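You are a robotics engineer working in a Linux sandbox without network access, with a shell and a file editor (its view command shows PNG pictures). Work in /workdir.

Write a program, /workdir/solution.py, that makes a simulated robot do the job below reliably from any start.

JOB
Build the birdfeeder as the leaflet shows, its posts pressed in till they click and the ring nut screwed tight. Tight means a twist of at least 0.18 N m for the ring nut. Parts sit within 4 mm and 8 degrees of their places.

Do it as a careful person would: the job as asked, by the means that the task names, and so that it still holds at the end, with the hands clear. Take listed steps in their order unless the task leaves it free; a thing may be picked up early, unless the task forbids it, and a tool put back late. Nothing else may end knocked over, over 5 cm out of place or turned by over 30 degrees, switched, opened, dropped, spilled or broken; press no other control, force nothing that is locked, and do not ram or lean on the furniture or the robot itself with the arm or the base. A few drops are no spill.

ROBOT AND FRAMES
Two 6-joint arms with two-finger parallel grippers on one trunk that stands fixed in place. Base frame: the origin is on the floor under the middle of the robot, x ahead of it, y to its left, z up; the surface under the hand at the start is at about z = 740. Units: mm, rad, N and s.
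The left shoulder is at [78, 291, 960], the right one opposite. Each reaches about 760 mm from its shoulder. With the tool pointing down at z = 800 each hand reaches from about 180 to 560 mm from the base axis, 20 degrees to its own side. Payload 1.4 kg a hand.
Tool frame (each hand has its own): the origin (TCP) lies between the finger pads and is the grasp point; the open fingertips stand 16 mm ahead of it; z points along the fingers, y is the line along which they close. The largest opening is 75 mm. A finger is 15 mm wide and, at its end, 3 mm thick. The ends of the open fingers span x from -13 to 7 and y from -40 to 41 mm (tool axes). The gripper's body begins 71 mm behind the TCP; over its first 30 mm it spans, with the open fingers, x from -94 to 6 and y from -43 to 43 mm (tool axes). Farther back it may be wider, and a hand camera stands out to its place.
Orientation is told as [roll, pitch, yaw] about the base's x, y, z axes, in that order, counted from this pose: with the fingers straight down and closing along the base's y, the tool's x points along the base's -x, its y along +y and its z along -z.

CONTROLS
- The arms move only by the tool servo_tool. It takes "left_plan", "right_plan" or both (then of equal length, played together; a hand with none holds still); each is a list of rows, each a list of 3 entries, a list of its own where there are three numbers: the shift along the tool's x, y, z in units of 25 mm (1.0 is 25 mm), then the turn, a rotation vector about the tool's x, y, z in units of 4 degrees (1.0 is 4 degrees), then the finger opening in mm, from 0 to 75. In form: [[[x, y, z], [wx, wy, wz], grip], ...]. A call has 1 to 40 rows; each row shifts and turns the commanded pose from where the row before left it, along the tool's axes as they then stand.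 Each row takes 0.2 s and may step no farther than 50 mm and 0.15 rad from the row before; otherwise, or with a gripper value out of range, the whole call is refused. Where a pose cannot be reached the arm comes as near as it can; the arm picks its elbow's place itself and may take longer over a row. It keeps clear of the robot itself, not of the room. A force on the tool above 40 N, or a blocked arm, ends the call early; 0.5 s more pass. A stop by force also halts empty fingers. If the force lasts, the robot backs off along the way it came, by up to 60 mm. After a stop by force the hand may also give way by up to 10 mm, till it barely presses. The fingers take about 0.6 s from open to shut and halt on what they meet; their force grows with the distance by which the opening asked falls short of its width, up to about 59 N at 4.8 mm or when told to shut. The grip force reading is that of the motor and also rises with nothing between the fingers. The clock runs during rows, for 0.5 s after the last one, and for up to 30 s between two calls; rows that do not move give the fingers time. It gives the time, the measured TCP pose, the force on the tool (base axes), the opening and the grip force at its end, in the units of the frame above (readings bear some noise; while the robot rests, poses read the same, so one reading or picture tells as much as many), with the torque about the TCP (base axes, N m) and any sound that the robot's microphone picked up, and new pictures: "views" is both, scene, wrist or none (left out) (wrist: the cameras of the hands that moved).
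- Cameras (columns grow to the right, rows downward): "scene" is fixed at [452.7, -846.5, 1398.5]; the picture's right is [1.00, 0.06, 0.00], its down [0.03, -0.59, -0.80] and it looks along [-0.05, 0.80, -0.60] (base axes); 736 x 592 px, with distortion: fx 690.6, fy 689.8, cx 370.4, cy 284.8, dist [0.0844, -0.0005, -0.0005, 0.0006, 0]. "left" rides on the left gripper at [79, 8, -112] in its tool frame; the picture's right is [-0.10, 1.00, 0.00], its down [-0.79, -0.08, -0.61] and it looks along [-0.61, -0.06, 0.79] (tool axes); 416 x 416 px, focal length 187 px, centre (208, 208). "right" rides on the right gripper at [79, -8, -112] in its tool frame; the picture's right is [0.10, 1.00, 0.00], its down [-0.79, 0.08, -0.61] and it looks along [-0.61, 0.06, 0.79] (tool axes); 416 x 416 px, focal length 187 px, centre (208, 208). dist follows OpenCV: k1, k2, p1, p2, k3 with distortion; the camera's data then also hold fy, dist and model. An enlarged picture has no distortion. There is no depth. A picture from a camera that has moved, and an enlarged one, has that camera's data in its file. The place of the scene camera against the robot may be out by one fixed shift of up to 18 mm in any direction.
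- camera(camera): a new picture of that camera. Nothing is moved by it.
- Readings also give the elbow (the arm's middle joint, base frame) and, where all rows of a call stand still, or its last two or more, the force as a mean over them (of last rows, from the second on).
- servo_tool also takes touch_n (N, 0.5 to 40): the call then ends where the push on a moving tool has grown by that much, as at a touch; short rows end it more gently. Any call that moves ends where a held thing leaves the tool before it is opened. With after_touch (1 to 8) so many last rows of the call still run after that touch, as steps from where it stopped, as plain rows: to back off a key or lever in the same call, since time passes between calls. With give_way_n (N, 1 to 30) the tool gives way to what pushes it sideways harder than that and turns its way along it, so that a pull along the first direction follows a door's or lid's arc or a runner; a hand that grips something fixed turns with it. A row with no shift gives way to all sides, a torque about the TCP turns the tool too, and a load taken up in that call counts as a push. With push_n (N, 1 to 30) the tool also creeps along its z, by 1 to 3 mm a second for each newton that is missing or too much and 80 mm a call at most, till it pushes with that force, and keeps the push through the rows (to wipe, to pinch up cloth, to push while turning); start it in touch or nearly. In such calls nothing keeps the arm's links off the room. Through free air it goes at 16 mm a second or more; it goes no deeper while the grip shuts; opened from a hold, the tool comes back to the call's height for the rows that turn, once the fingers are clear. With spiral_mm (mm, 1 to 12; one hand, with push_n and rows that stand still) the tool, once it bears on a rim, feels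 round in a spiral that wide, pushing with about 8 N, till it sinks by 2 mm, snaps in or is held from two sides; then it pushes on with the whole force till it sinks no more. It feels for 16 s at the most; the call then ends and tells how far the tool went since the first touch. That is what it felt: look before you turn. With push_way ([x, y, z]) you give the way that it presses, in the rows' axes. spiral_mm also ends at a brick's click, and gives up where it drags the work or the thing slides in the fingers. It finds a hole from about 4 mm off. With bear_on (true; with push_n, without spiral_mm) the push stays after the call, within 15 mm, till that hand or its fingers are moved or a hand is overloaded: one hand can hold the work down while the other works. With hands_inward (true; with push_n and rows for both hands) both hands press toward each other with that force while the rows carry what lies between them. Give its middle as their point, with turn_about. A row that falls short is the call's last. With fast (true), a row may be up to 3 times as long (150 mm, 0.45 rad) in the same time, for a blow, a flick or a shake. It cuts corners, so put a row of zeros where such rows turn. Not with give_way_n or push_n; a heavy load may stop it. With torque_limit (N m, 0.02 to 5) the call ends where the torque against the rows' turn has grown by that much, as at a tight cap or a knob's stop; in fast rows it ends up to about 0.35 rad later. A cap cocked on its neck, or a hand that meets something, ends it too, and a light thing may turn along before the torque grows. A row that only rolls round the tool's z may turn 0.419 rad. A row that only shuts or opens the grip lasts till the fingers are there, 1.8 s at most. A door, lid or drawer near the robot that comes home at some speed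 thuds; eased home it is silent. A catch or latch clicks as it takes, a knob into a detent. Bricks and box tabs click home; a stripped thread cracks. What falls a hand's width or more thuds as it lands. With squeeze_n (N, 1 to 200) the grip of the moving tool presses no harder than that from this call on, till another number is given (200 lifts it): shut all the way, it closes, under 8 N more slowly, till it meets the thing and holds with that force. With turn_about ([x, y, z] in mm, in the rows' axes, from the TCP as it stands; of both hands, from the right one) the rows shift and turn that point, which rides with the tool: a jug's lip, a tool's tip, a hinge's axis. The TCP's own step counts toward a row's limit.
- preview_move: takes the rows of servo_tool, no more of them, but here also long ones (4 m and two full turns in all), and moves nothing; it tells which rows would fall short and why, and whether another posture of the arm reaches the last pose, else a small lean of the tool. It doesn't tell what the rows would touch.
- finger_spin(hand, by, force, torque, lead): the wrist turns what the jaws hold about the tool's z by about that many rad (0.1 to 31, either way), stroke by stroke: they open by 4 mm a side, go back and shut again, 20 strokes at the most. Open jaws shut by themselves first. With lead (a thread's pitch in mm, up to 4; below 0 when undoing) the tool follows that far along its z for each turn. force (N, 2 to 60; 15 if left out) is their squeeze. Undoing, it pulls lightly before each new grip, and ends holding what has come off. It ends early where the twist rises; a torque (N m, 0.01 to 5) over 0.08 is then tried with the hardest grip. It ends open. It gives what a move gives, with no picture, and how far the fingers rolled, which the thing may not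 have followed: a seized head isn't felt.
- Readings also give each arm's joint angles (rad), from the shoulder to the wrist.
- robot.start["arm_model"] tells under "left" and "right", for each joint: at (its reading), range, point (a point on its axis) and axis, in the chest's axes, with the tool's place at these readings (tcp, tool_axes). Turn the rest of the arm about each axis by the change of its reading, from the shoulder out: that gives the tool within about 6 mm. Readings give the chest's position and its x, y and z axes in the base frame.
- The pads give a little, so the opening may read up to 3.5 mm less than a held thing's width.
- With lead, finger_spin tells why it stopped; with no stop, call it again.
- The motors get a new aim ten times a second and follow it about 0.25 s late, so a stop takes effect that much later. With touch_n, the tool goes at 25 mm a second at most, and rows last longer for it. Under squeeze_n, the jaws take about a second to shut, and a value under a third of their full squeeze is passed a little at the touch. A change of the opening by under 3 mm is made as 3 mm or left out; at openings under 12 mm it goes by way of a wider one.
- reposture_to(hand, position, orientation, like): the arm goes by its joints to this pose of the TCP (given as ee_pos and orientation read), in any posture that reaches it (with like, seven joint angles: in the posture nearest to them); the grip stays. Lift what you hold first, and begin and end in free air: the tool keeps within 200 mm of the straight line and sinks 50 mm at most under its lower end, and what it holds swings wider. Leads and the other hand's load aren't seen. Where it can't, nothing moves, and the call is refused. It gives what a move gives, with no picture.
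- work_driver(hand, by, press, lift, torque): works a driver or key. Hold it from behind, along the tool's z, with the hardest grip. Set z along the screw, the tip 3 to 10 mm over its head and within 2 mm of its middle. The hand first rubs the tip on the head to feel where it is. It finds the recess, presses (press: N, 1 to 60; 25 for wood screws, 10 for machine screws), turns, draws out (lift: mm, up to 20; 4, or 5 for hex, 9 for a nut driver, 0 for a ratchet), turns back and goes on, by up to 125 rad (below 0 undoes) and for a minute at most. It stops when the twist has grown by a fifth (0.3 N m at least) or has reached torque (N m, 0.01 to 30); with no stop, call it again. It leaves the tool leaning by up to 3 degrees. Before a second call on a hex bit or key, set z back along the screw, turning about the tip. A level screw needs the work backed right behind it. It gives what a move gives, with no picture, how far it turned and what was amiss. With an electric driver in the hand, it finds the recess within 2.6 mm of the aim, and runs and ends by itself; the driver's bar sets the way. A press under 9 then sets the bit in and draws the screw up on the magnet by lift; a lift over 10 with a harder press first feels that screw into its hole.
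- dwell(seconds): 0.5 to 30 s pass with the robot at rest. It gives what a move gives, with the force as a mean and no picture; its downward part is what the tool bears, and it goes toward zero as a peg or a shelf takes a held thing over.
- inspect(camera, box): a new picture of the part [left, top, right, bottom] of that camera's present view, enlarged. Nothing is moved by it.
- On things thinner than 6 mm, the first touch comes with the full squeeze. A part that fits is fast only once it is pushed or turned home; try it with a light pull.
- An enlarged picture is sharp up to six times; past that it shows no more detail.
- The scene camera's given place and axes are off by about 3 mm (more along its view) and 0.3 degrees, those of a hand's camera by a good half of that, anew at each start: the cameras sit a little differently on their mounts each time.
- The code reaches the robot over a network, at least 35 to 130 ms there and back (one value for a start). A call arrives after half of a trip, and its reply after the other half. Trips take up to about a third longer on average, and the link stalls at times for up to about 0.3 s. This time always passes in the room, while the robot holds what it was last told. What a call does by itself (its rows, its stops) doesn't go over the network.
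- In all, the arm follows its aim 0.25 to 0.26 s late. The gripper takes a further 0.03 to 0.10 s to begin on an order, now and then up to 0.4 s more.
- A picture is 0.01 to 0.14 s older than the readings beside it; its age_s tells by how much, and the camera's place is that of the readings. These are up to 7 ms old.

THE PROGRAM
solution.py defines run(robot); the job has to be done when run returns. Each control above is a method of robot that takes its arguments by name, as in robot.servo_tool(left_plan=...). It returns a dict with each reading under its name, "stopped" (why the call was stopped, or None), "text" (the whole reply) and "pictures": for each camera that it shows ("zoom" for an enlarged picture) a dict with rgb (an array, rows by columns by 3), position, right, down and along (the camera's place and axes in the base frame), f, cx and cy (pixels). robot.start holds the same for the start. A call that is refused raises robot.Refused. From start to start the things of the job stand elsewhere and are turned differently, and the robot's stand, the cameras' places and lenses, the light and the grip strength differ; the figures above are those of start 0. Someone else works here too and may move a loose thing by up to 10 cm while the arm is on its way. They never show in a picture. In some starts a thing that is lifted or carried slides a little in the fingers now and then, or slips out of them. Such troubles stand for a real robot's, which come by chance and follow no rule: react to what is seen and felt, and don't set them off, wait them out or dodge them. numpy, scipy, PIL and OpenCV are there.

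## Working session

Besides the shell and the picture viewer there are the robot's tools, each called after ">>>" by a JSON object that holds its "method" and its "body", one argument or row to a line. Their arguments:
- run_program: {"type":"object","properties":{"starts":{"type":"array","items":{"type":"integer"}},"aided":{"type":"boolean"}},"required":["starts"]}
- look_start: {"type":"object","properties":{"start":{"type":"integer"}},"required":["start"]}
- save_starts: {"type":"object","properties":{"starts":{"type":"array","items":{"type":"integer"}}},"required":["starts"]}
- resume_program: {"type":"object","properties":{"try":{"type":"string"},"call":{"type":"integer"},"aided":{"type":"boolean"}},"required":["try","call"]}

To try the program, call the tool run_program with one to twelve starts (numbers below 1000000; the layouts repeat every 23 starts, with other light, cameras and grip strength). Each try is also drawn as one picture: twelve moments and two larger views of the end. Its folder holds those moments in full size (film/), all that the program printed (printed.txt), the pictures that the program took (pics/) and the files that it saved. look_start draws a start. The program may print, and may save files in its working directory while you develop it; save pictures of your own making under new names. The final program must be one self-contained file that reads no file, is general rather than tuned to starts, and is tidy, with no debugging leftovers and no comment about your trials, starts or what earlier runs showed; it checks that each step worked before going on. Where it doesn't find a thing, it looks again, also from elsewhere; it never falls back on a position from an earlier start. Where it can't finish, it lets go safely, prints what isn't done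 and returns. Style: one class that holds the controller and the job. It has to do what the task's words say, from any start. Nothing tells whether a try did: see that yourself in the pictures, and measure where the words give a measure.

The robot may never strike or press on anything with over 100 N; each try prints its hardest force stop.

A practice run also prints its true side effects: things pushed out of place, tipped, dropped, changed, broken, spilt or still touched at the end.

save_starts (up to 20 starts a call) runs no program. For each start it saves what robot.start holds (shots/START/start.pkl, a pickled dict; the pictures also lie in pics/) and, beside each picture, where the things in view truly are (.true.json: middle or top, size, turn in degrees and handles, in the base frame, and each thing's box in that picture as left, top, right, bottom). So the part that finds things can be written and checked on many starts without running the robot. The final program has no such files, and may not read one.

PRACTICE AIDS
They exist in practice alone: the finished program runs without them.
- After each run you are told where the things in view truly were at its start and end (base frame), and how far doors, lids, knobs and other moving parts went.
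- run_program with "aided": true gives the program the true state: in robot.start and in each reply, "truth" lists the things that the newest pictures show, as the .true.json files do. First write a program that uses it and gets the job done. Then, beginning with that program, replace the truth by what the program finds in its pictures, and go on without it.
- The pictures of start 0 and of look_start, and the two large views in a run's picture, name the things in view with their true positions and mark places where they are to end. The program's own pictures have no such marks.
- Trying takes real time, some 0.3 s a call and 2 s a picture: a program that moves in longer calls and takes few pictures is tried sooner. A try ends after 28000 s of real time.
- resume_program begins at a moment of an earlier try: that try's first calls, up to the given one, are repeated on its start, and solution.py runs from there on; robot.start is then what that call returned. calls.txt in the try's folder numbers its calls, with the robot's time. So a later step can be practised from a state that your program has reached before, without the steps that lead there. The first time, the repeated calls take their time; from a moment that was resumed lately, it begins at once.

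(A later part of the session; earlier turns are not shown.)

>>> {"method": "run_program", "body": {
  "starts": [126,127,130,132,133,136,138,139,140,142,143,146]
}}

```text
start 126: the program ran to its end; ended at 1471 s after 970 calls; force stops 0; side effects: none; picture: runs/078_start126/film.png
truly, at the start (base frame, mm): birdfeeder base middle [415.0, 9.0, 851.0], turned -89.0 degrees; seed cone middle [369.0, 177.0, 761.0], turned -167.0 degrees; amber pane middle [428.0, -225.0, 798.0], turned -89.0 degrees; bird perch middle [263.0, -76.0, 761.0], turned 101.0 degrees; amber pane middle [430.0, -349.0, 798.0], turned -89.0 degrees; bird perch middle [544.0, -250.0, 761.0], turned 92.0 degrees; amber pane middle [376.0, -226.0, 798.0], turned -89.0 degrees; bird perch middle [415.0, -504.0, 761.0], turned -79.0 degrees; amber pane middle [378.0, -350.0, 798.0], turned -89.0 degrees; bird perch middle [221.0, -413.0, 761.0], turned 36.0 degrees; jelly cup middle [281.0, 177.0, 753.0], turned 175.0 degrees; jelly cup middle [590.0, 200.0, 753.0], turned 13.0 degrees; top frame middle [298.0, 367.0, 746.0], turned -61.0 degrees; birdfeeder roof middle [533.0, 365.0, 773.0], turned -109.0 degrees; roof washer middle [221.0, 159.0, 742.0], turned -169.0 degrees; corner post middle [484.0, -181.0, 812.0], turned -89.0 degrees
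truly, at the end (base frame, mm): birdfeeder base middle [417.0, 17.0, 851.0], turned -94.0 degrees; amber pane middle [413.0, -28.0, 818.0], turned 177.0 degrees; bird perch middle [523.0, 10.0, 769.0], turned 87.0 degrees; amber pane middle [372.0, 19.0, 818.0], turned 87.0 degrees; bird perch middle [410.0, -90.0, 769.0], turned -4.0 degrees; bird perch middle [423.0, 123.0, 769.0], turned -4.0 degrees; bird perch middle [310.0, 23.0, 769.0], turned 86.0 degrees; jelly cup middle [333.0, -57.0, 761.0], turned 151.0 degrees; jelly cup middle [342.0, 102.0, 761.0], turned -21.0 degrees; birdfeeder roof middle [417.0, 16.0, 913.0], turned 176.0 degrees; roof washer middle [417.0, 16.0, 948.0], turned 23.0 degrees; corner post middle [375.0, 65.0, 816.0], turned -4.0 degrees; corner post middle [459.0, -31.0, 816.0], turned -94.0 degrees; corner post middle [464.0, 59.0, 816.0], turned -93.0 degrees; corner post middle [369.0, -25.0, 816.0], turned -93.0 degrees; ring nut middle [416.0, 17.0, 973.0], turned 132.0 degrees
The birdfeeder is built.

start 127: the program ran to its end; ended at 1472 s after 962 calls; force stops 0; side effects: none; picture: runs/078_start127/film.png
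truly, at the start (base frame, mm): birdfeeder base middle [440.0, -37.0, 851.0], turned -88.0 degrees; seed cone middle [606.0, 152.0, 761.0], turned -121.0 degrees; amber pane middle [463.0, -279.0, 798.0], turned -92.0 degrees; bird perch middle [357.0, -267.0, 765.0], turned -92.0 degrees; amber pane middle [458.0, -403.0, 798.0], turned -92.0 degrees; bird perch middle [659.0, -441.0, 761.0], turned -143.0 degrees; amber pane middle [411.0, -277.0, 798.0], turned -92.0 degrees; bird perch middle [230.0, -202.0, 761.0], turned 91.0 degrees; amber pane middle [406.0, -401.0, 798.0], turned -92.0 degrees; bird perch middle [373.0, -562.0, 761.0], turned -23.0 degrees; jelly cup middle [602.0, 35.0, 753.0], turned 63.0 degrees; jelly cup middle [499.0, 166.0, 753.0], turned 129.0 degrees; top frame middle [326.0, 238.0, 746.0], turned 41.0 degrees; birdfeeder roof middle [567.0, 331.0, 773.0], turned -81.0 degrees; roof washer middle [314.0, 453.0, 742.0], turned 149.0 degrees; corner post middle [521.0, -238.0, 812.0], turned -92.0 degrees
truly, at the end (base frame, mm): birdfeeder base middle [435.0, -32.0, 851.0], turned -92.0 degrees; seed cone middle [435.0, -32.0, 769.0], turned 164.0 degrees; amber pane middle [434.0, -77.0, 818.0], turned 178.0 degrees; bird perch middle [432.0, -139.0, 769.0], turned 178.0 degrees; amber pane middle [390.0, -30.0, 818.0], turned 88.0 degrees; bird perch middle [329.0, -29.0, 769.0], turned -92.0 degrees; amber pane middle [480.0, -34.0, 818.0], turned 88.0 degrees; bird perch middle [439.0, 75.0, 769.0], turned -2.0 degrees; amber pane middle [437.0, 13.0, 818.0], turned -2.0 degrees; bird perch middle [542.0, -36.0, 769.0], turned 88.0 degrees; jelly cup middle [358.0, 49.0, 761.0], turned 91.0 degrees; jelly cup middle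 [355.0, -109.0, 761.0], turned 157.0 degrees; birdfeeder roof middle [435.0, -33.0, 913.0], turned -92.0 degrees; roof washer middle [436.0, -33.0, 948.0], turned -6.0 degrees; corner post middle [389.0, -75.0, 816.0], turned -92.0 degrees; corner post middle [482.0, 11.0, 816.0], turned -92.0 degrees
The birdfeeder is built.

start 130: the program ran to its end; ended at 1492 s after 999 calls; force stops 0; side effects: none; picture: runs/078_start130/film.png
truly, at the start (base frame, mm): birdfeeder base middle [485.0, 150.0, 851.0], turned -90.0 degrees; seed cone middle [662.0, 228.0, 761.0], turned -149.0 degrees; amber pane middle [523.0, -83.0, 798.0], turned -90.0 degrees; bird perch middle [672.0, -244.0, 761.0], turned -140.0 degrees; amber pane middle [523.0, -207.0, 798.0], turned -90.0 degrees; bird perch middle [542.0, -371.0, 761.0], turned -104.0 degrees; amber pane middle [471.0, -83.0, 798.0], turned -90.0 degrees; bird perch middle [314.0, 180.0, 761.0], turned 125.0 degrees; amber pane middle [471.0, -207.0, 798.0], turned -90.0 degrees; bird perch middle [309.0, -44.0, 761.0], turned -59.0 degrees; jelly cup middle [529.0, 326.0, 753.0], turned 84.0 degrees; jelly cup middle [310.0, 324.0, 753.0], turned -17.0 degrees; top frame middle [361.0, 537.0, 746.0], turned -73.0 degrees; birdfeeder roof middle [583.0, 558.0, 773.0], turned 123.0 degrees; roof washer middle [315.0, 270.0, 742.0], turned 3.0 degrees; corner post middle [580.0, -40.0, 812.0], turned -90.0 degrees
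truly, at the end (base frame, mm): birdfeeder base middle [471.0, 158.0, 851.0], turned -93.0 degrees; seed cone middle [471.0, 158.0, 769.0], turned -106.0 degrees; amber pane middle [473.0, 203.0, 818.0], turned -3.0 degrees; amber pane middle [426.0, 160.0, 818.0], turned -93.0 degrees; bird perch middle [364.0, 164.0, 769.0], turned -93.0 degrees; bird perch middle [578.0, 152.0, 769.0], turned 87.0 degrees; amber pane middle [468.0, 113.0, 818.0], turned 177.0 degrees; bird perch middle [465.0, 51.0, 769.0], turned -3.0 degrees; jelly cup middle [388.0, 84.0, 761.0], turned 112.0 degrees; jelly cup middle [396.0, 241.0, 761.0], turned -156.0 degrees; birdfeeder roof middle [472.0, 158.0, 913.0], turned 87.0 degrees; roof washer middle [471.0, 158.0, 948.0], turned -59.0 degrees; corner post middle [513.0, 110.0, 816.0], turned -2.0 degrees; corner post middle [518.0, 200.0, 816.0], turned 177.0 degrees; corner post middle [423.0, 116.0, 816.0], turned -4.0 degrees; corner post middle [428.0, 205.0, 816.0], turned -93.0 degrees
Setback: the cup was not where it had been.
The birdfeeder is built.

start 132: the program ran to its end; ended at 1129 s after 776 calls; force stops 0; side effects: none; picture: runs/078_start132/film.png
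truly, at the start (base frame, mm): birdfeeder base middle [481.0, 0.0, 851.0], turned -90.0 degrees; seed cone middle [508.0, 186.0, 761.0], turned -112.0 degrees; amber pane middle [490.0, -238.0, 798.0], turned -94.0 degrees; bird perch middle [385.0, -222.0, 765.0], turned -94.0 degrees; amber pane middle [481.0, -362.0, 798.0], turned -94.0 degrees; bird perch middle [610.0, -252.0, 761.0], turned -93.0 degrees; amber pane middle [439.0, -234.0, 798.0], turned -94.0 degrees; bird perch middle [305.0, 75.0, 761.0], turned 126.0 degrees; amber pane middle [429.0, -358.0, 798.0], turned -94.0 degrees; bird perch middle [729.0, -374.0, 761.0], turned -108.0 degrees; jelly cup middle [649.0, 86.0, 753.0], turned 87.0 degrees; jelly cup middle [355.0, 163.0, 753.0], turned -149.0 degrees; top frame middle [367.0, 428.0, 746.0], turned 106.0 degrees; birdfeeder roof middle [578.0, 358.0, 773.0], turned 64.0 degrees; roof washer middle [289.0, 166.0, 742.0], turned 125.0 degrees; corner post middle [551.0, -200.0, 812.0], turned -94.0 degrees
truly, at the end (base frame, mm): 
Setback: the perch was not gripped well.
Setback: the perch cannot be brought to its place.
Setback: the perch cannot be brought to its place.
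Setback: the perch cannot be brought to its place.
Setback: the perch cannot be brought to its place.
Setback: the perch cannot be brought to its place.
Setback: the perch cannot be brought to its place.
Not done: 1 of the parts "perch" not put in; 1 of the parts "frame" not put in; 1 of the parts "roof" not put in; 1 of the parts "washer" not put in; 1 of the parts "nut" not put in; the ring nut is not screwed tight.

start 133: the program ran to its end; ended at 1532 s after 1026 calls; force stops 0; side effects: none; picture: runs/078_start133/film.png
truly, at the start (base frame, mm): birdfeeder base middle [517.0, 70.0, 851.0], turned -178.0 degrees; seed cone middle [513.0, 254.0, 761.0], turned -97.0 degrees; amber pane middle [500.0, -190.0, 798.0], turned -95.0 degrees; bird perch middle [396.0, -172.0, 765.0], turned -95.0 degrees; amber pane middle [489.0, -314.0, 798.0], turned -95.0 degrees; bird perch middle [623.0, -166.0, 761.0], turned 86.0 degrees; amber pane middle [449.0, -185.0, 798.0], turned -95.0 degrees; bird perch middle [342.0, 35.0, 761.0], turned 124.0 degrees; amber pane middle [437.0, -309.0, 798.0], turned -95.0 degrees; bird perch middle [270.0, -345.0, 761.0], turned -88.0 degrees; jelly cup middle [644.0, 275.0, 753.0], turned -39.0 degrees; jelly cup middle [379.0, 249.0, 753.0], turned 53.0 degrees; top frame middle [304.0, 467.0, 746.0], turned 126.0 degrees; birdfeeder roof middle [503.0, 393.0, 773.0], turned 88.0 degrees; roof washer middle [266.0, 76.0, 742.0], turned -143.0 degrees; corner post middle [561.0, -153.0, 812.0], turned -95.0 degrees
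truly, at the end (base frame, mm): birdfeeder base middle [498.0, 80.0, 851.0], turned 157.0 degrees; amber pane middle [515.0, 122.0, 818.0], turned -23.0 degrees; bird perch middle [540.0, 179.0, 769.0], turned -22.0 degrees; bird perch middle [399.0, 121.0, 769.0], turned 67.0 degrees; bird perch middle [457.0, -18.0, 769.0], turned -22.0 degrees; amber pane middle [457.0, 98.0, 818.0], turned -113.0 degrees; bird perch middle [597.0, 39.0, 769.0], turned -113.0 degrees; jelly cup middle [455.0, 184.0, 761.0], turned -105.0 degrees; jelly cup middle [602.0, 124.0, 761.0], turned 4.0 degrees; top frame middle [498.0, 80.0, 880.0], turned 157.0 degrees; birdfeeder roof middle [499.0, 80.0, 913.0], turned 67.0 degrees; roof washer middle [498.0, 80.0, 948.0], turned -75.0 degrees; corner post middle [557.0, 104.0, 816.0], turned 157.0 degrees; corner post middle [439.0, 56.0, 816.0], turned -113.0 degrees; corner post middle [474.0, 139.0, 816.0], turned -112.0 degrees; ring nut middle [498.0, 81.0, 973.0], turned 45.0 degrees
Setback: the roof was not where it had been.
The birdfeeder is built.

start 136: the program ran to its end; ended at 3069 s after 1837 calls; force stops 0; side effects: birds nut on the floor; picture: runs/078_start136/film.png
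truly, at the start (base frame, mm): birdfeeder base middle [471.0, -54.0, 851.0], turned -84.0 degrees; seed cone middle [595.0, 156.0, 761.0], turned -79.0 degrees; amber pane middle [523.0, -283.0, 798.0], turned -90.0 degrees; bird perch middle [307.0, -247.0, 761.0], turned 129.0 degrees; amber pane middle [523.0, -407.0, 798.0], turned -90.0 degrees; bird perch middle [331.0, -417.0, 761.0], turned -73.0 degrees; amber pane middle [471.0, -283.0, 798.0], turned -90.0 degrees; bird perch middle [289.0, -6.0, 761.0], turned 57.0 degrees; amber pane middle [471.0, -407.0, 798.0], turned -90.0 degrees; bird perch middle [664.0, -359.0, 761.0], turned 49.0 degrees; jelly cup middle [481.0, 185.0, 753.0], turned 21.0 degrees; jelly cup middle [645.0, 2.0, 753.0], turned 108.0 degrees; top frame middle [364.0, 276.0, 746.0], turned 82.0 degrees; birdfeeder roof middle [560.0, 359.0, 773.0], turned 16.0 degrees; roof washer middle [520.0, 118.0, 742.0], turned -60.0 degrees; corner post middle [580.0, -240.0, 812.0], turned -90.0 degrees
truly, at the end (base frame, mm): birdfeeder base middle [478.0, -68.0, 851.0], turned -84.0 degrees; amber pane middle [433.0, -73.0, 818.0], turned -84.0 degrees; bird perch middle [489.0, -175.0, 769.0], turned -174.0 degrees; amber pane middle [483.0, -113.0, 818.0], turned 6.0 degrees; bird perch middle [584.0, -57.0, 769.0], turned 96.0 degrees; bird perch middle [372.0, -80.0, 769.0], turned 96.0 degrees; jelly cup middle [407.0, -155.0, 761.0], turned 14.0 degrees; jelly cup middle [391.0, 3.0, 761.0], turned 97.0 degrees; birdfeeder roof middle [479.0, -69.0, 913.0], turned 6.0 degrees; roof washer middle [478.0, -69.0, 949.0], turned -92.0 degrees; corner post middle [527.0, -108.0, 816.0], turned 6.0 degrees; corner post middle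 [438.0, -118.0, 816.0], turned -84.0 degrees; ring nut middle [313.0, 285.0, 7.0], turned -163.0 degrees; parts holder middle [475.0, -345.0, 749.0], turned -90.0 degrees
Setback: the washer does not go in.
Setback: the left arm was stopped on its way.
Setback: a nut cannot be found.
Setback: a nut cannot be found.
Setback: a nut cannot be found.
Setback: a nut cannot be found.
Setback: a nut cannot be found.
Setback: a nut cannot be found.
Not done: 1 of the parts "nut" not put in; the ring nut is not screwed tight.

start 138: the program ran to its end; ended at 1526 s after 1051 calls; force stops 0; side effects: none; picture: runs/078_start138/film.png
truly, at the start (base frame, mm): birdfeeder base middle [435.0, 100.0, 851.0], turned -90.0 degrees; seed cone middle [310.0, 356.0, 761.0], turned 91.0 degrees; amber pane middle [468.0, -137.0, 798.0], turned -91.0 degrees; bird perch middle [251.0, -178.0, 761.0], turned -146.0 degrees; amber pane middle [467.0, -261.0, 798.0], turned -91.0 degrees; bird perch middle [589.0, 35.0, 761.0], turned -104.0 degrees; amber pane middle [416.0, -137.0, 798.0], turned -91.0 degrees; bird perch middle [252.0, 0.0, 761.0], turned -43.0 degrees; amber pane middle [415.0, -261.0, 798.0], turned -91.0 degrees; bird perch middle [654.0, -365.0, 761.0], turned -112.0 degrees; jelly cup middle [609.0, 178.0, 753.0], turned 144.0 degrees; jelly cup middle [259.0, 202.0, 753.0], turned -123.0 degrees; top frame middle [291.0, 491.0, 746.0], turned -169.0 degrees; birdfeeder roof middle [606.0, 424.0, 773.0], turned -77.0 degrees; roof washer middle [252.0, 98.0, 742.0], turned 177.0 degrees; corner post middle [526.0, -95.0, 812.0], turned -91.0 degrees
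truly, at the end (base frame, mm): birdfeeder base middle [441.0, 110.0, 851.0], turned -96.0 degrees; seed cone middle [441.0, 110.0, 769.0], turned 170.0 degrees; bird perch middle [430.0, 4.0, 769.0], turned 174.0 degrees; bird perch middle [548.0, 99.0, 769.0], turned 84.0 degrees; amber pane middle [436.0, 66.0, 818.0], turned 174.0 degrees; jelly cup middle [355.0, 40.0, 761.0], turned 5.0 degrees; top frame middle [442.0, 111.0, 880.0], turned -7.0 degrees; birdfeeder roof middle [442.0, 111.0, 913.0], turned -97.0 degrees; roof washer middle [441.0, 111.0, 948.0], turned -130.0 degrees; corner post middle [481.0, 61.0, 816.0], turned -6.0 degrees; ring nut middle [441.0, 110.0, 973.0], turned -72.0 degrees; parts holder middle [420.0, -199.0, 749.0], turned -91.0 degrees
Setback: the cone was not where it had been.
The birdfeeder is built.

start 139: the program ran to its end; ended at 1508 s after 1032 calls; force stops 0; side effects: none; picture: runs/078_start139/film.png
truly, at the start (base frame, mm): birdfeeder base middle [513.0, 71.0, 851.0], turned -102.0 degrees; seed cone middle [531.0, 294.0, 761.0], turned -78.0 degrees; amber pane middle [523.0, -183.0, 798.0], turned -90.0 degrees; bird perch middle [415.0, -94.0, 761.0], turned -174.0 degrees; amber pane middle [523.0, -307.0, 798.0], turned -90.0 degrees; bird perch middle [513.0, -497.0, 761.0], turned 49.0 degrees; amber pane middle [471.0, -183.0, 798.0], turned -90.0 degrees; bird perch middle [651.0, -195.0, 761.0], turned 116.0 degrees; amber pane middle [471.0, -307.0, 798.0], turned -90.0 degrees; bird perch middle [315.0, -86.0, 761.0], turned -103.0 degrees; jelly cup middle [318.0, 60.0, 753.0], turned 82.0 degrees; jelly cup middle [390.0, 266.0, 753.0], turned 48.0 degrees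; top frame middle [362.0, 489.0, 746.0], turned -22.0 degrees; birdfeeder roof middle [603.0, 452.0, 773.0], turned 88.0 degrees; roof washer middle [329.0, 297.0, 742.0], turned 50.0 degrees; corner post middle [580.0, -140.0, 812.0], turned -90.0 degrees
truly, at the end (base frame, mm): birdfeeder base middle [480.0, 67.0, 851.0], turned -111.0 degrees; amber pane middle [464.0, 24.0, 818.0], turned 159.0 degrees; bird perch middle [580.0, 29.0, 769.0], turned -111.0 degrees; amber pane middle [438.0, 83.0, 818.0], turned 69.0 degrees; bird perch middle [443.0, -34.0, 769.0], turned -21.0 degrees; amber pane middle [496.0, 109.0, 818.0], turned -21.0 degrees; bird perch middle [380.0, 104.0, 769.0], turned -111.0 degrees; amber pane middle [523.0, 51.0, 818.0], turned -111.0 degrees; bird perch middle [518.0, 167.0, 769.0], turned -21.0 degrees; jelly cup middle [378.0, 20.0, 761.0], turned -163.0 degrees; jelly cup middle [433.0, 169.0, 761.0], turned -63.0 degrees; birdfeeder roof middle [481.0, 67.0, 913.0], turned 68.0 degrees; roof washer middle [480.0, 67.0, 948.0], turned -47.0 degrees; corner post middle [422.0, 41.0, 816.0], turned -21.0 degrees; corner post middle [454.0, 125.0, 816.0], turned -111.0 degrees; corner post middle [538.0, 93.0, 816.0], turned -20.0 degrees
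The birdfeeder is built.

start 140: the program ran to its end; ended at 1809 s after 1256 calls; force stops 0; side effects: none; picture: runs/078_start140/film.png
truly, at the start (base frame, mm): birdfeeder base middle [464.0, 138.0, 851.0], turned 79.0 degrees; seed cone middle [528.0, 373.0, 761.0], turned -154.0 degrees; amber pane middle [473.0, -83.0, 798.0], turned -90.0 degrees; bird perch middle [262.0, -297.0, 761.0], turned 49.0 degrees; amber pane middle [473.0, -207.0, 798.0], turned -90.0 degrees; bird perch middle [665.0, -298.0, 761.0], turned 84.0 degrees; amber pane middle [421.0, -83.0, 798.0], turned -90.0 degrees; bird perch middle [261.0, -111.0, 761.0], turned -34.0 degrees; amber pane middle [421.0, -207.0, 798.0], turned -90.0 degrees; bird perch middle [268.0, 27.0, 761.0], turned 43.0 degrees; jelly cup middle [233.0, 116.0, 753.0], turned 2.0 degrees; jelly cup middle [407.0, 349.0, 753.0], turned -97.0 degrees; top frame middle [292.0, 463.0, 746.0], turned 171.0 degrees; birdfeeder roof middle [525.0, 542.0, 773.0], turned -102.0 degrees; roof washer middle [263.0, 173.0, 742.0], turned -168.0 degrees; corner post middle [530.0, -40.0, 812.0], turned -90.0 degrees
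truly, at the end (base frame, mm): birdfeeder base middle [465.0, 138.0, 851.0], turned 79.0 degrees; amber pane middle [420.0, 147.0, 818.0], turned -101.0 degrees; bird perch middle [485.0, 244.0, 769.0], turned 169.0 degrees; amber pane middle [456.0, 94.0, 818.0], turned 169.0 degrees; bird perch middle [445.0, 33.0, 769.0], turned 170.0 degrees; bird perch middle [360.0, 159.0, 769.0], turned -101.0 degrees; bird perch middle [571.0, 119.0, 769.0], turned 79.0 degrees; jelly cup middle [527.0, 46.0, 761.0], turned -38.0 degrees; birdfeeder roof middle [465.0, 137.0, 913.0], turned 169.0 degrees; roof washer middle [466.0, 138.0, 948.0], turned -63.0 degrees; corner post middle [429.0, 191.0, 816.0], turned -100.0 degrees; corner post middle [412.0, 103.0, 816.0], turned -11.0 degrees; corner post middle [501.0, 86.0, 816.0], turned -11.0 degrees; ring nut middle [465.0, 139.0, 973.0], turned 39.0 degrees; parts holder middle [425.0, -145.0, 749.0], turned -90.0 degrees
Setback: the perch does not go in.
Setback: the feeder is not where it had been.
Setback: the left arm was stopped on its way.
Setback: the nut lies otherwise than it had seemed.
The birdfeeder is built.

start 142: the program ran to its end; ended at 1453 s after 976 calls; force stops 0; side effects: none; picture: runs/078_start142/film.png
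truly, at the start (base frame, mm): birdfeeder base middle [453.0, 140.0, 851.0], turned -83.0 degrees; seed cone middle [557.0, 351.0, 761.0], turned -43.0 degrees; amber pane middle [423.0, -83.0, 798.0], turned -90.0 degrees; bird perch middle [211.0, -45.0, 761.0], turned -50.0 degrees; amber pane middle [423.0, -207.0, 798.0], turned -90.0 degrees; bird perch middle [207.0, -197.0, 761.0], turned 93.0 degrees; amber pane middle [371.0, -83.0, 798.0], turned -90.0 degrees; bird perch middle [259.0, 170.0, 761.0], turned -116.0 degrees; amber pane middle [371.0, -207.0, 798.0], turned -90.0 degrees; bird perch middle [335.0, -327.0, 761.0], turned -20.0 degrees; jelly cup middle [187.0, 223.0, 753.0], turned -131.0 degrees; jelly cup middle [233.0, 65.0, 753.0], turned -65.0 degrees; top frame middle [332.0, 550.0, 746.0], turned -47.0 degrees; birdfeeder roof middle [571.0, 543.0, 773.0], turned -156.0 degrees; roof washer middle [358.0, 323.0, 742.0], turned 63.0 degrees; corner post middle [480.0, -40.0, 812.0], turned -90.0 degrees
truly, at the end (base frame, mm): birdfeeder base middle [464.0, 138.0, 851.0], turned -85.0 degrees; amber pane middle [419.0, 134.0, 818.0], turned -85.0 degrees; bird perch middle [454.0, 244.0, 769.0], turned 5.0 degrees; amber pane middle [467.0, 92.0, 818.0], turned -175.0 degrees; bird perch middle [357.0, 128.0, 769.0], turned 95.0 degrees; bird perch middle [571.0, 147.0, 769.0], turned -85.0 degrees; bird perch middle [473.0, 31.0, 769.0], turned 5.0 degrees; jelly cup middle [378.0, 209.0, 761.0], turned -80.0 degrees; jelly cup middle [392.0, 51.0, 761.0], turned -124.0 degrees; birdfeeder roof middle [463.0, 138.0, 913.0], turned -175.0 degrees; roof washer middle [463.0, 137.0, 948.0], turned -8.0 degrees; corner post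 middle [505.0, 186.0, 816.0], turned -175.0 degrees; corner post middle [415.0, 178.0, 816.0], turned -174.0 degrees; corner post middle [423.0, 89.0, 816.0], turned -85.0 degrees; corner post middle [513.0, 97.0, 816.0], turned 5.0 degrees; ring nut middle [464.0, 137.0, 973.0], turned -10.0 degrees
The birdfeeder is built.

start 143: the program ran to its end; ended at 849 s after 517 calls; force stops 0; side effects: none; picture: runs/078_start143/film.png
truly, at the start (base frame, mm): birdfeeder base middle [430.0, 62.0, 851.0], turned 95.0 degrees; seed cone middle [621.0, 207.0, 761.0], turned -121.0 degrees; amber pane middle [480.0, -178.0, 798.0], turned -91.0 degrees; bird perch middle [607.0, 53.0, 761.0], turned 102.0 degrees; amber pane middle [478.0, -302.0, 798.0], turned -91.0 degrees; bird perch middle [629.0, -185.0, 761.0], turned -95.0 degrees; amber pane middle [428.0, -178.0, 798.0], turned -91.0 degrees; bird perch middle [331.0, -108.0, 761.0], turned 28.0 degrees; amber pane middle [426.0, -302.0, 798.0], turned -91.0 degrees; bird perch middle [398.0, -402.0, 761.0], turned -5.0 degrees; jelly cup middle [643.0, -36.0, 753.0], turned -176.0 degrees; jelly cup middle [463.0, 251.0, 753.0], turned 58.0 degrees; top frame middle [395.0, 468.0, 746.0], turned -90.0 degrees; birdfeeder roof middle [685.0, 387.0, 773.0], turned 56.0 degrees; roof washer middle [269.0, 102.0, 742.0], turned 79.0 degrees; corner post middle [538.0, -136.0, 812.0], turned -91.0 degrees
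truly, at the end (base frame, mm): birdfeeder base middle [431.0, 63.0, 851.0], turned 95.0 degrees; seed cone middle [431.0, 62.0, 769.0], turned -180.0 degrees; amber pane middle [428.0, 108.0, 818.0], turned 5.0 degrees; bird perch middle [607.0, 53.0, 761.0], turned 102.0 degrees; amber pane middle [386.0, 59.0, 818.0], turned -85.0 degrees; bird perch middle [629.0, -185.0, 761.0], turned -95.0 degrees; amber pane middle [477.0, 66.0, 818.0], turned -85.0 degrees; bird perch middle [331.0, -108.0, 761.0], turned 28.0 degrees; amber pane middle [435.0, 18.0, 818.0], turned -175.0 degrees; bird perch middle [398.0, -402.0, 761.0], turned -5.0 degrees; jelly cup middle [345.0, 134.0, 761.0], turned 127.0 degrees; jelly cup middle [360.0, -23.0, 761.0], turned 139.0 degrees; top frame middle [395.0, 468.0, 746.0], turned -90.0 degrees; birdfeeder roof middle [685.0, 387.0, 773.0], turned 56.0 degrees; roof washer middle [269.0, 102.0, 742.0], turned 79.0 degrees; corner post middle [472.0, 111.0, 816.0], turned -175.0 degrees
Setback: the cone was not where it had been.
Setback: there is no free way for the right hand.
Setback: there is no free way for the right hand.
Setback: there is no free way for the right hand.
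Setback: there is no free way for the right hand.
Setback: there is no free way for the right hand.
Setback: there is no free way for the right hand.
Setback: there is no free way for the right hand.
Not done: 4 of the parts "perch" not put in; 1 of the parts "frame" not put in; 1 of the parts "roof" not put in; 1 of the parts "washer" not put in; 1 of the parts "nut" not put in; the ring nut is not screwed tight.

start 146: the program ran to its end; ended at 1427 s after 925 calls; force stops 0; side effects: none; picture: runs/078_start146/film.png
truly, at the start (base frame, mm): birdfeeder base middle [450.0, 31.0, 851.0], turned -98.0 degrees; seed cone middle [521.0, 257.0, 761.0], turned 84.0 degrees; amber pane middle [515.0, -195.0, 798.0], turned -92.0 degrees; bird perch middle [273.0, -85.0, 761.0], turned 61.0 degrees; amber pane middle [510.0, -319.0, 798.0], turned -92.0 degrees; bird perch middle [278.0, -211.0, 761.0], turned 86.0 degrees; amber pane middle [463.0, -193.0, 798.0], turned -92.0 degrees; bird perch middle [263.0, 55.0, 761.0], turned 66.0 degrees; amber pane middle [458.0, -317.0, 798.0], turned -92.0 degrees; bird perch middle [329.0, -374.0, 761.0], turned 101.0 degrees; jelly cup middle [271.0, 173.0, 753.0], turned 8.0 degrees; jelly cup middle [358.0, 204.0, 753.0], turned -118.0 degrees; top frame middle [304.0, 397.0, 746.0], turned -9.0 degrees; birdfeeder roof middle [505.0, 429.0, 773.0], turned -154.0 degrees; roof washer middle [384.0, 271.0, 742.0], turned 107.0 degrees; corner post middle [574.0, -154.0, 812.0], turned -92.0 degrees
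truly, at the end (base frame, mm): birdfeeder base middle [450.0, 40.0, 851.0], turned -102.0 degrees; amber pane middle [441.0, -4.0, 818.0], turned 168.0 degrees; bird perch middle [474.0, 145.0, 769.0], turned 168.0 degrees; amber pane middle [407.0, 49.0, 818.0], turned -103.0 degrees; bird perch middle [555.0, 17.0, 769.0], turned 77.0 degrees; amber pane middle [460.0, 84.0, 818.0], turned 167.0 degrees; bird perch middle [346.0, 63.0, 769.0], turned 78.0 degrees; jelly cup middle [356.0, -21.0, 761.0], turned 131.0 degrees; jelly cup middle [390.0, 134.0, 761.0], turned 139.0 degrees; birdfeeder roof middle [450.0, 41.0, 913.0], turned 167.0 degrees; roof washer middle [450.0, 40.0, 948.0], turned 124.0 degrees; corner post middle [397.0, 6.0, 816.0], turned -13.0 degrees; corner post middle [416.0, 94.0, 816.0], turned -102.0 degrees; corner post middle [504.0, 74.0, 816.0], turned -12.0 degrees; corner post middle [485.0, -14.0, 816.0], turned -13.0 degrees; ring nut middle [450.0, 40.0, 973.0], turned -100.0 degrees
Setback: the base was not where it had been.
The birdfeeder is built.
```

```bash
cd /workdir; cat dev/rp.py; cat dev/st.py; cat dev/mp.py; ls runs/078_start143; tail -22 runs/078_start143/calls.txt | cut -c1-250; ls runs/078_start143/pics | tail -4; nproc
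```

```text
"""replay a recorded run: b=at(run,state,n) gives a Builder whose robot returns the recorded replies from call n+1 on"""
exec(open('/workdir/dev/st.py').read())
def g6(a,b):
    g=gap(a,b); return np.r_[g[:3],np.degrees(g[3:])]
class Fake:
    Refused=KeyError
    def __init__(s,run,start):
        s.run=run; s.start=start; s.dir='/workdir/runs/'+run
        s.moves={m['n']:m for m in pickle.load(open(s.dir+'/moves.pkl','rb'))}
        calls=[l.split() for l in open(s.dir+'/calls.txt') if l.split()[0].isdigit()]
        pc=[int(c[0]) for c in calls if c[3] in('inspect','camera')]
        fs=sorted((f for f in glob.glob(s.dir+'/pics/*.png') if not f.split('/')[-1].startswith('000')),key=lambda f:int(f.split('/')[-1].split('_')[0]))
        assert len(pc)>=len(fs),(len(pc),len(fs))
        s.pics=dict(zip(pc[-len(fs):],fs)); s.n=0
    def picture(s,n):
        f=s.pics[n]; d=json.load(open(f[:-3]+'json')); d['rgb']=cv2.imread(f)[...,::-1].copy(); return d
    def servo_tool(s,**k):
        s.n+=1; return {'stopped':None,'text':'',**s.moves[s.n]['r']}
    def camera(s,camera,box=None):
        s.n+=1; p=s.picture(s.n); return {'pictures':{'zoom':p,camera:p}}
    inspect=camera
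def at(run,state,n=None):
    b=load(run,state); b.robot=Fake(run,b.robot.start); goto(b,state if n is None else n); return b
def goto(b,n):
    f=b.robot; f.n=n; m=f.moves[max(k for k in f.moves if k<=n)]; b.note({'stopped':None,'text':'',**m['r']})
def tiles(ims,per=4,size=400):
    ims=[cv2.resize(i,(size,size),interpolation=cv2.INTER_AREA) for i in ims]; ims+=[ims[0]*0]*(-len(ims)%per)
    cv2.imwrite('/workdir/pics/a.png',np.vstack([np.hstack(ims[k:k+per]) for k in range(0,len(ims),per)]))
def bright(v,g=0.55): return Record(**{**vars(v),'rgb':(255*(v.rgb/255.)**g).astype(np.uint8)})
exec(open('/workdir/dev/off.py').read())
exec(compile(''.join(open(f).read() for f in sorted(glob.glob('/workdir/src/[e-z]_*.py'))),'class','exec'))
def load(run,n):
    state,reading,start=pickle.load(open('/workdir/runs/%s/state/%s.pkl'%(run,n),'rb'))
    b=Builder.__new__(Builder); b.__dict__.update(state); b.reading=reading; b.robot=Record(start=start); [(t.__dict__.setdefault('takes',0),t.__dict__.setdefault('first',t.pose)) for t in b.things]; return b
import glob,cv2,numpy as np,os,sys
r='/workdir/runs/'+sys.argv[1]; a,b=int(sys.argv[2]),int(sys.argv[3]); out=sys.argv[4] if len(sys.argv)>4 else 'a'
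num=lambda f:int(os.path.basename(f).split('_')[0])
p=[f for f in sorted(glob.glob(r+'/pics/*.png'),key=num) if a<=num(f)<=b][:30]
L=[]; per=6 if len(p)>16 else 4; S=300 if per==6 else 400
for f in p:
    im=cv2.resize(cv2.imread(f),(S,S),interpolation=cv2.INTER_AREA); cv2.putText(im,os.path.basename(f)[:-4],(5,20),0,0.6,(0,0,255),2); L.append(im)
L+=[L[0]*0]*(-len(L)%per)
cv2.imwrite('/workdir/pics/%s.png'%out,np.vstack([np.hstack(L[i:i+per]) for i in range(0,len(L),per)]))
calls.txt
film
film.png
pics
printed.txt
solution.py
496 763.3 s servo_tool
497 763.4 s inspect
498 763.6 s inspect
499 765.4 s servo_tool
500 766.4 s servo_tool
501 767.4 s servo_tool
502 768.9 s servo_tool
503 769.1 s inspect
504 779.4 s servo_tool
505 779.6 s inspect
506 789.4 s servo_tool
507 789.5 s inspect
508 798.5 s servo_tool
509 798.7 s inspect
510 808.5 s servo_tool
511 808.6 s inspect
512 818.8 s servo_tool
513 818.9 s inspect
514 827.8 s servo_tool
515 827.9 s inspect
516 840.7 s servo_tool
517 848.6 s servo_tool
563_zoom.json
563_zoom.png
566_zoom.json
566_zoom.png
2
```

View /workdir/runs/078_start143/film.png

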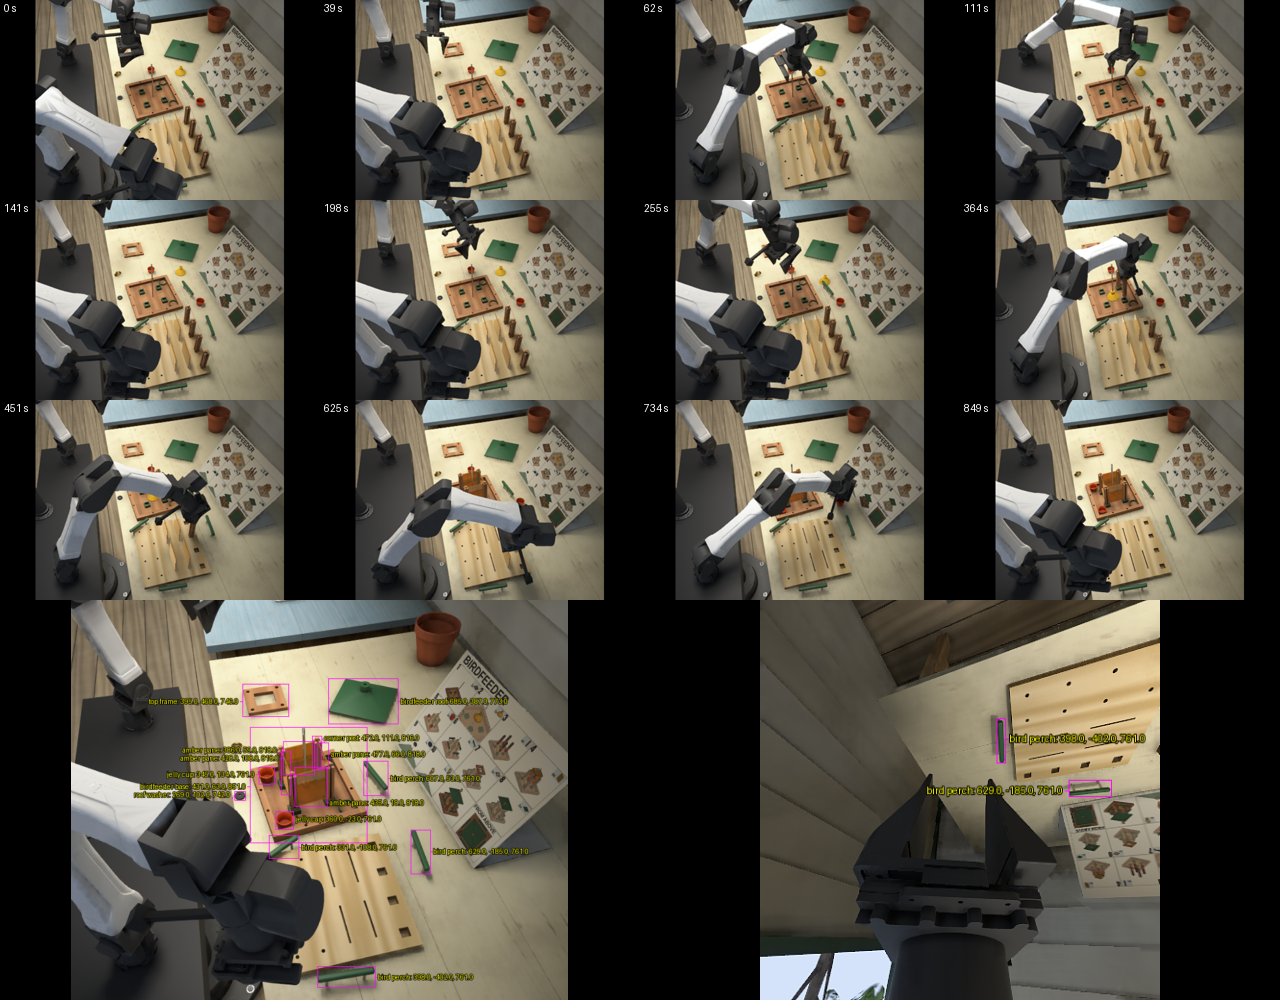

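```bash
cd /workdir && sed -n 1,275p src/e_class.py
```

```text
# ---------------------------------------------------------------- the job

class GivenUp(Exception):
    pass


class Builder:
    """Moves the arms, keeps track of the parts and builds the feeder. A step that fails raises RuntimeError."""

    def __init__(self, robot):
        self.robot, self.reading = robot, robot.start
        self.random = np.random.default_rng(0)
        self.things, self.glimpses, self.flaws, self.arms = [], [], [], []
        self.task = self.datum = None
        self.clicks = self.failures = 0
        for name, side in (('left', 1), ('right', -1)):
            arm = Record(name=name, side=side, plain=arm_model(side), model=arm_model(side), opening=75.0,
                         load=None, parked=False, free_height=TABLE, table=None, sightings=[])
            arm.aim = arm.read = read_pose(robot.start, name)
            arm.mount = arm.first_mount = arm.told_mount = inv(arm.read) @ camera_pose(robot.start['pictures'][name])
            self.arms.append(arm)

    # ------------------------------------------------------------ where things are

    def note(self, reply):
        self.reading = reply
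        self.clicks += 'snap' in reply.get('heard', '')
        for arm in self.arms:
            arm.read = read_pose(reply, arm.name)

    def joints(self, arm):
        return joints_for(arm.plain, arm.read)

    def tool(self, arm):
        return links(arm.model, self.joints(arm))[3]

    def width(self, arm):
        return self.reading[arm.name + '_width']

    def carried(self, arm, *without):
        """Balls that cover the hand and its load, in the tool's frame. Empty fingers may be about to move."""
        width = self.width(arm)
        moving = arm.load is None and abs(arm.opening - width) > 2
        balls = hand_balls(arm.side, width, arm.opening) if moving else hand_balls(arm.side, width)
        if arm.load is None or any(arm.load is thing for thing in without):
            return balls
        return np.vstack([balls, placed_balls(inv(arm.load.grip), balls_of(SHAPES[arm.load.kind]))])

    def balls(self, arm, *without):
        return arm_balls(arm.model, self.joints(arm), self.carried(arm, *without))

    def other(self, arm):
        return self.arms[arm is self.arms[0]]

    def free_arm(self, point):
        """The arm on the point's side, unless it has a load."""
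        arm = self.arms[int(point[1] < 0)]
        return self.other(arm) if arm.load else arm

    def all_of(self, kind):
        return [thing for thing in self.things if thing.kind == kind and not thing.lost]

    def lost(self, kind):
        return [thing for thing in self.things if thing.kind == kind and thing.lost]

    @property
    def base(self):
        return self.things[0]

    def on_feeder(self, thing):
        return np.abs(carry(inv(self.base.pose) @ thing.pose, SHAPES[thing.kind].middle)[:2]).max() < 115

    def places(self, kind):
        """For each seat for this kind of part that is still empty, the poses in which a part fits it."""
        taken = [thing.pose[:2, 3] for thing in self.all_of(kind) if thing.holder is self.base]
        return [seat @ KINDS[kind].turns for seat in seats(kind)
                if all(norm((self.base.pose @ seat)[:2, 3] - spot) > 10 for spot in taken)]

    def too_far(self):
        """By how much the feeder should come nearer for its empty seats to be within reach."""
        excess = max([(self.base.pose @ turns)[0, 0, 3] - FARTHEST for turns in self.places('perch')], default=0)
        return excess + 20 if excess > 0 else 0

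    def missing(self):
        return [kind for kind, count in COUNTS.items() if len(self.all_of(kind)) < count]

    def add(self, kind, where, holder=None):
        """Notes a thing that was found, which may be one that had been lost."""
        for thing in self.lost(kind):
            thing.holder = None
            return self.move(thing, where)
        thing = Record(kind=kind, pose=where, first=where, holder=holder, grip=None, lost=False, takes=0)
        self.things.insert(0 if kind == 'base' else len(self.things), thing)
        for part, places in RACK_PLACES.items() if kind == 'rack' else ():
            for place in places:
                self.add(part, where @ place, thing)

    def move(self, thing, where):
        """Notes that a thing, with all that it holds, stands at where."""
        for part in self.things:
            if part.holder is thing:
                part.pose = where @ inv(thing.pose) @ part.pose
        thing.pose, thing.lost = where, False

    def standing(self, *without):
        """The things that stand about, as (shape, pose)."""
        return [(SHAPES[thing.kind], thing.pose) for thing in self.things
                if thing.grip is None and not thing.lost and not (thing.holder or thing).lost
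                and not any(thing is other for other in without)]

    def screens(self, *without):
        """What may hide things from a camera."""
        return self.standing(*without) + [(CHEST, np.eye(4))]

    def whole(self, thing, kinds=KINDS):
        """A thing's shape together with the parts of these kinds that it holds, and all of these things."""
        parts = [part for part in self.things if part.holder is thing and part.kind in kinds]
        shapes = [(SHAPES[part.kind], inv(thing.pose) @ part.pose) for part in parts]
        return joined(SHAPES[thing.kind], *shapes), [thing] + parts

    def firm(self):
        """The shape of what stands firmly in the feeder and guides the next part, and the things that it covers."""
        kinds = [part.kind for part in self.things if part.holder is self.base]
        if 'roof' in kinds:
            return CAPPED_CROWN if 'washer' in kinds else CROWN, self.whole(self.base, set(kinds) - {'nut'})[1]
        return self.whole(self.base, ('post', 'frame'))

    def expected(self, kind):
        """The shape that a missing thing of this kind should show."""
        return self.whole(self.lost(kind)[0])[0] if self.lost(kind) else FULL_RACK if kind == 'rack' else SHAPES[kind]

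    def obstacles(self, arm=None, *without):
        """What the arms must keep clear of; for one arm, the other arm too."""
        shapes = [shape for kind, shape in UNSEEN.items() if not self.all_of(kind)]
        lost = [(SHAPES[thing.kind], thing.pose) for thing in self.things if thing.lost or (thing.holder or thing).lost]
        if arm:
            balls = self.balls(self.other(arm), *without)
            shapes.append(shape_of(*(lathe(x, y, z - r, z + r, r, r) for x, y, z, r in balls)))
        return self.screens(*without) + lost + [(shape, np.eye(4)) for shape in shapes]

    # ------------------------------------------------------------ moving

    def play(self, arm, aims, pace=48.0, **options):
        """Sends the hand through commanded poses, by at most pace mm a row. Returns whether it was stopped short."""
        poses, arm.parked = [arm.aim], False
        for aim in aims:
            start, step = poses[-1], gap(poses[-1], aim)
            count = int(max(norm(step[:3]) / pace, norm(step[3:]) / 0.14)) + 1
            poses += [nudged(start, step * k / count, start[:3, 3]) for k in range(1, count + 1)]
        for first in range(0, len(poses) - 1, 40):
            part = np.array(poses[first:first + 41])
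            rows = [[list(step[:3, 3] / 25), list(turn_of(step) / radians(4)), float(arm.opening)]
                    for step in inv(part[:-1]) @ part[1:]]
            self.note(self.robot.servo_tool(**{arm.name + '_plan': rows}, **options))
            arm.aim = part[-1]
            if self.reading['stopped'] or 'out of reach' in self.reading['text']:
                arm.aim = abreast(part[0], part[-1], arm.read) if "row's line" in self.reading['text'] else arm.read
                return True
        return False

    def glide(self, arm, aim, pace=20.0, **options):
        """Moves the commanded pose straight to aim."""
        return self.play(arm, [aim], pace, **options)

    def aim_for(self, arm, tool):
        return links(arm.plain, joints_for(arm.model, tool))[3]

    def reach(self, arm, tool, pace=20.0, **options):
        """Moves the hand straight to a true pose."""
        return self.glide(arm, self.aim_for(arm, tool), pace, **options)

    def creep(self, arm, step, rows=3):
        """Moves the commanded joints slowly by a step."""
        start = joints_for(arm.plain, arm.aim)
        return self.play(arm, links(arm.plain, np.linspace(start, start + step, rows + 1)[1:])[3])

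    def lack(self, arm, tool):
        return joints_for(arm.model, tool) - self.joints(arm)

    def step(self, arm, tool, rise=0.0, gain=1.0):
        """Moves briskly to a true pose, making up for the arm's lag. The joints stick least if the
        hand is on its way down already, or else rises first."""
        if norm((arm.aim - arm.read)[:3, 3]) > 20:
            raise RuntimeError('the %s hand is held back' % arm.name)
        aim = links(arm.plain, joints_for(arm.plain, arm.aim) + gain * self.lack(arm, tool))[3]
        change = gap(arm.aim, shift(z=rise) @ aim)
        if norm(change[:3]) > 35 or norm(change[3:]) > 0.1:
            self.glide(arm, shift(z=max(rise, 8)) @ aim, 12)
        if self.play(arm, [shift(z=height) @ aim for height in ((rise, rise, rise / 2, 0) if rise else (0,))]):
            raise RuntimeError('the %s hand met something' % arm.name)

    def travel(self, arm, tool):
        """Takes the hand and its load to a true pose, round whatever is in the way. As the robot takes
        only shifts, the note of its commanded pose is then drawn a little toward the reading."""
        corners = route(arm.model, self.joints(arm), joints_for(arm.model, tool), self.carried(arm),
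                        self.obstacles(arm), self.random)
        if corners is None:
            raise RuntimeError('there is no free way for the %s hand' % arm.name)
        aims = links(arm.plain, np.vstack([np.linspace(a, b, 200) for a, b in zip(corners, corners[1:])]))[3]
        steps = inv(aims[:-1]) @ aims[1:]
        effort = np.maximum(norm(steps[:, :3, 3], axis=1) / 36, norm(turn_of(steps), axis=1) / 0.125)
        effort = np.r_[0, np.cumsum(effort)]
        to_corner = np.abs(effort[:, None] - np.r_[effort[::200], effort[-1]]).min(1)
        rows = np.r_[0, np.cumsum(np.diff(effort) / np.minimum(0.25 + 0.75 * to_corner[1:], 1))]
        picks = np.searchsorted(rows, np.linspace(0, rows[-1], int(rows[-1]) + 2)[1:]).clip(0, len(aims) - 1)
        slack, arm.free_height = gap(arm.aim, aims[0]), TABLE
        if norm(slack[:3]) > 8 or norm(slack[3:]) > 0.02:
            self.glide(arm, aims[0])
        if self.play(arm, aims[np.r_[picks, -1]]):
            raise RuntimeError('the %s arm was stopped on its way' % arm.name)
        arm.free_height = tool[2, 3]
        if not arm.load:
            arm.aim = nudged(arm.aim, gap(arm.aim, arm.read) / 4, arm.aim[:3, 3])

    def set_fingers(self, arm, opening, squeeze=200):
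        arm.opening = opening
        self.play(arm, [arm.aim], squeeze_n=squeeze)

    def park(self, arm):
        if not arm.parked:
            self.travel(arm, parking(arm.side))
            arm.parked = True

    # ------------------------------------------------------------ looking

    def look(self, arm, points=None):
        """A picture from the hand's camera, enlarged round the points if any are given."""
        if points is None:
            picture = self.robot.camera(camera=arm.name)['pictures'][arm.name]
        else:
            spots = pixels(self.lens(arm), points).clip(0, PICTURE)
            half = np.clip(np.ptp(spots, axis=0).max() / 2 + 4, PICTURE / 12, PICTURE / 2)
            middle = ((spots.min(0) + spots.max(0)) / 2).clip(half, PICTURE - half)
            box = np.r_[middle - half, middle + half].clip(0, PICTURE)
            picture = self.robot.inspect(camera=arm.name, box=[float(side) for side in box])['pictures']['zoom']
        arm.read = camera_pose(picture) @ inv(arm.told_mount)
        own, other = placed_balls(self.tool(arm), hand_balls(arm.side, self.width(arm))), self.other(arm)
        return view_of(picture, self.tool(arm) @ arm.mount, np.vstack([own, self.balls(other, other.load)]))

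    def lens(self, arm):
        whole = self.robot.start['pictures'][arm.name]
        return Record(camera=self.tool(arm) @ arm.mount, f=whole['f'], centre=(whole['cx'], whole['cy']))

    def look_at(self, arm, kind, poses, margin):
        """An enlarged picture of a thing that has one of these poses, give or take the margin."""
        corners = np.vstack(hulls(FULL_RACK if kind == 'rack' else SHAPES[kind]))
        if kind == 'base':
            corners = corners[corners[:, 2] <= RIM]
        corners = carry(np.array(poses), corners).reshape(-1, 3)
        return self.look(arm, np.vstack([corners + (margin * i, margin * j, 0) for i, j in CORNERS]))

    def gazes(self, arm, point, distances, tilts=range(-10, 40, 15), asides=(0,), alone=False):
        """Free poses from which the hand's camera has the point above the fingertips, the nearest first.
        If alone, the other arm is left out of account."""
        azimuth = np.arctan2(point[1] - 300 * arm.side, point[0] - 60)
        heading, tilt, far, aside = np.array(list(product(radians(range(-80, 81, 20)), radians(tilts),
                                                          distances, asides))).T
        seen = arm.mount[:3, 3] + far[:, None] * unit(np.outer(aside, (0, 1, 0)) + (-0.24, 0, 0.97))
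        tools = shift(*point) @ pointing(azimuth + heading, tilt) @ shift(*-seen.T)
        eyes = (tools @ arm.mount)[:, :3, 3]
        good = merit(arm.model, tools, 75, self.obstacles(None if alone else arm) + [(LEAFLET, np.eye(4))], 25) > 20
        good &= tools[:, 2, 3] > TABLE + 100
        for shape, where in self.screens(*self.all_of('base')):
            if shape.high[2] > 100:
                unhidden = good & ~hidden(shape, carry(inv(where), point), carry(inv(where), eyes), 6)
                good = unhidden if unhidden.any() else good
        tools = tools[good]
        return tools[np.argsort(norm((joints_for(arm.model, tools) - self.joints(arm)) * LEVERS, axis=1))]

    def face(self, arm, point, distances, variety=1):
        """Brings the empty hand to look at a point, from one of so many poses. Returns whether it can."""
        tools = self.gazes(arm, point, distances)[:variety]
        if len(tools):
            arm.opening = 75.0
            self.travel(arm, self.random.choice(tools))
```

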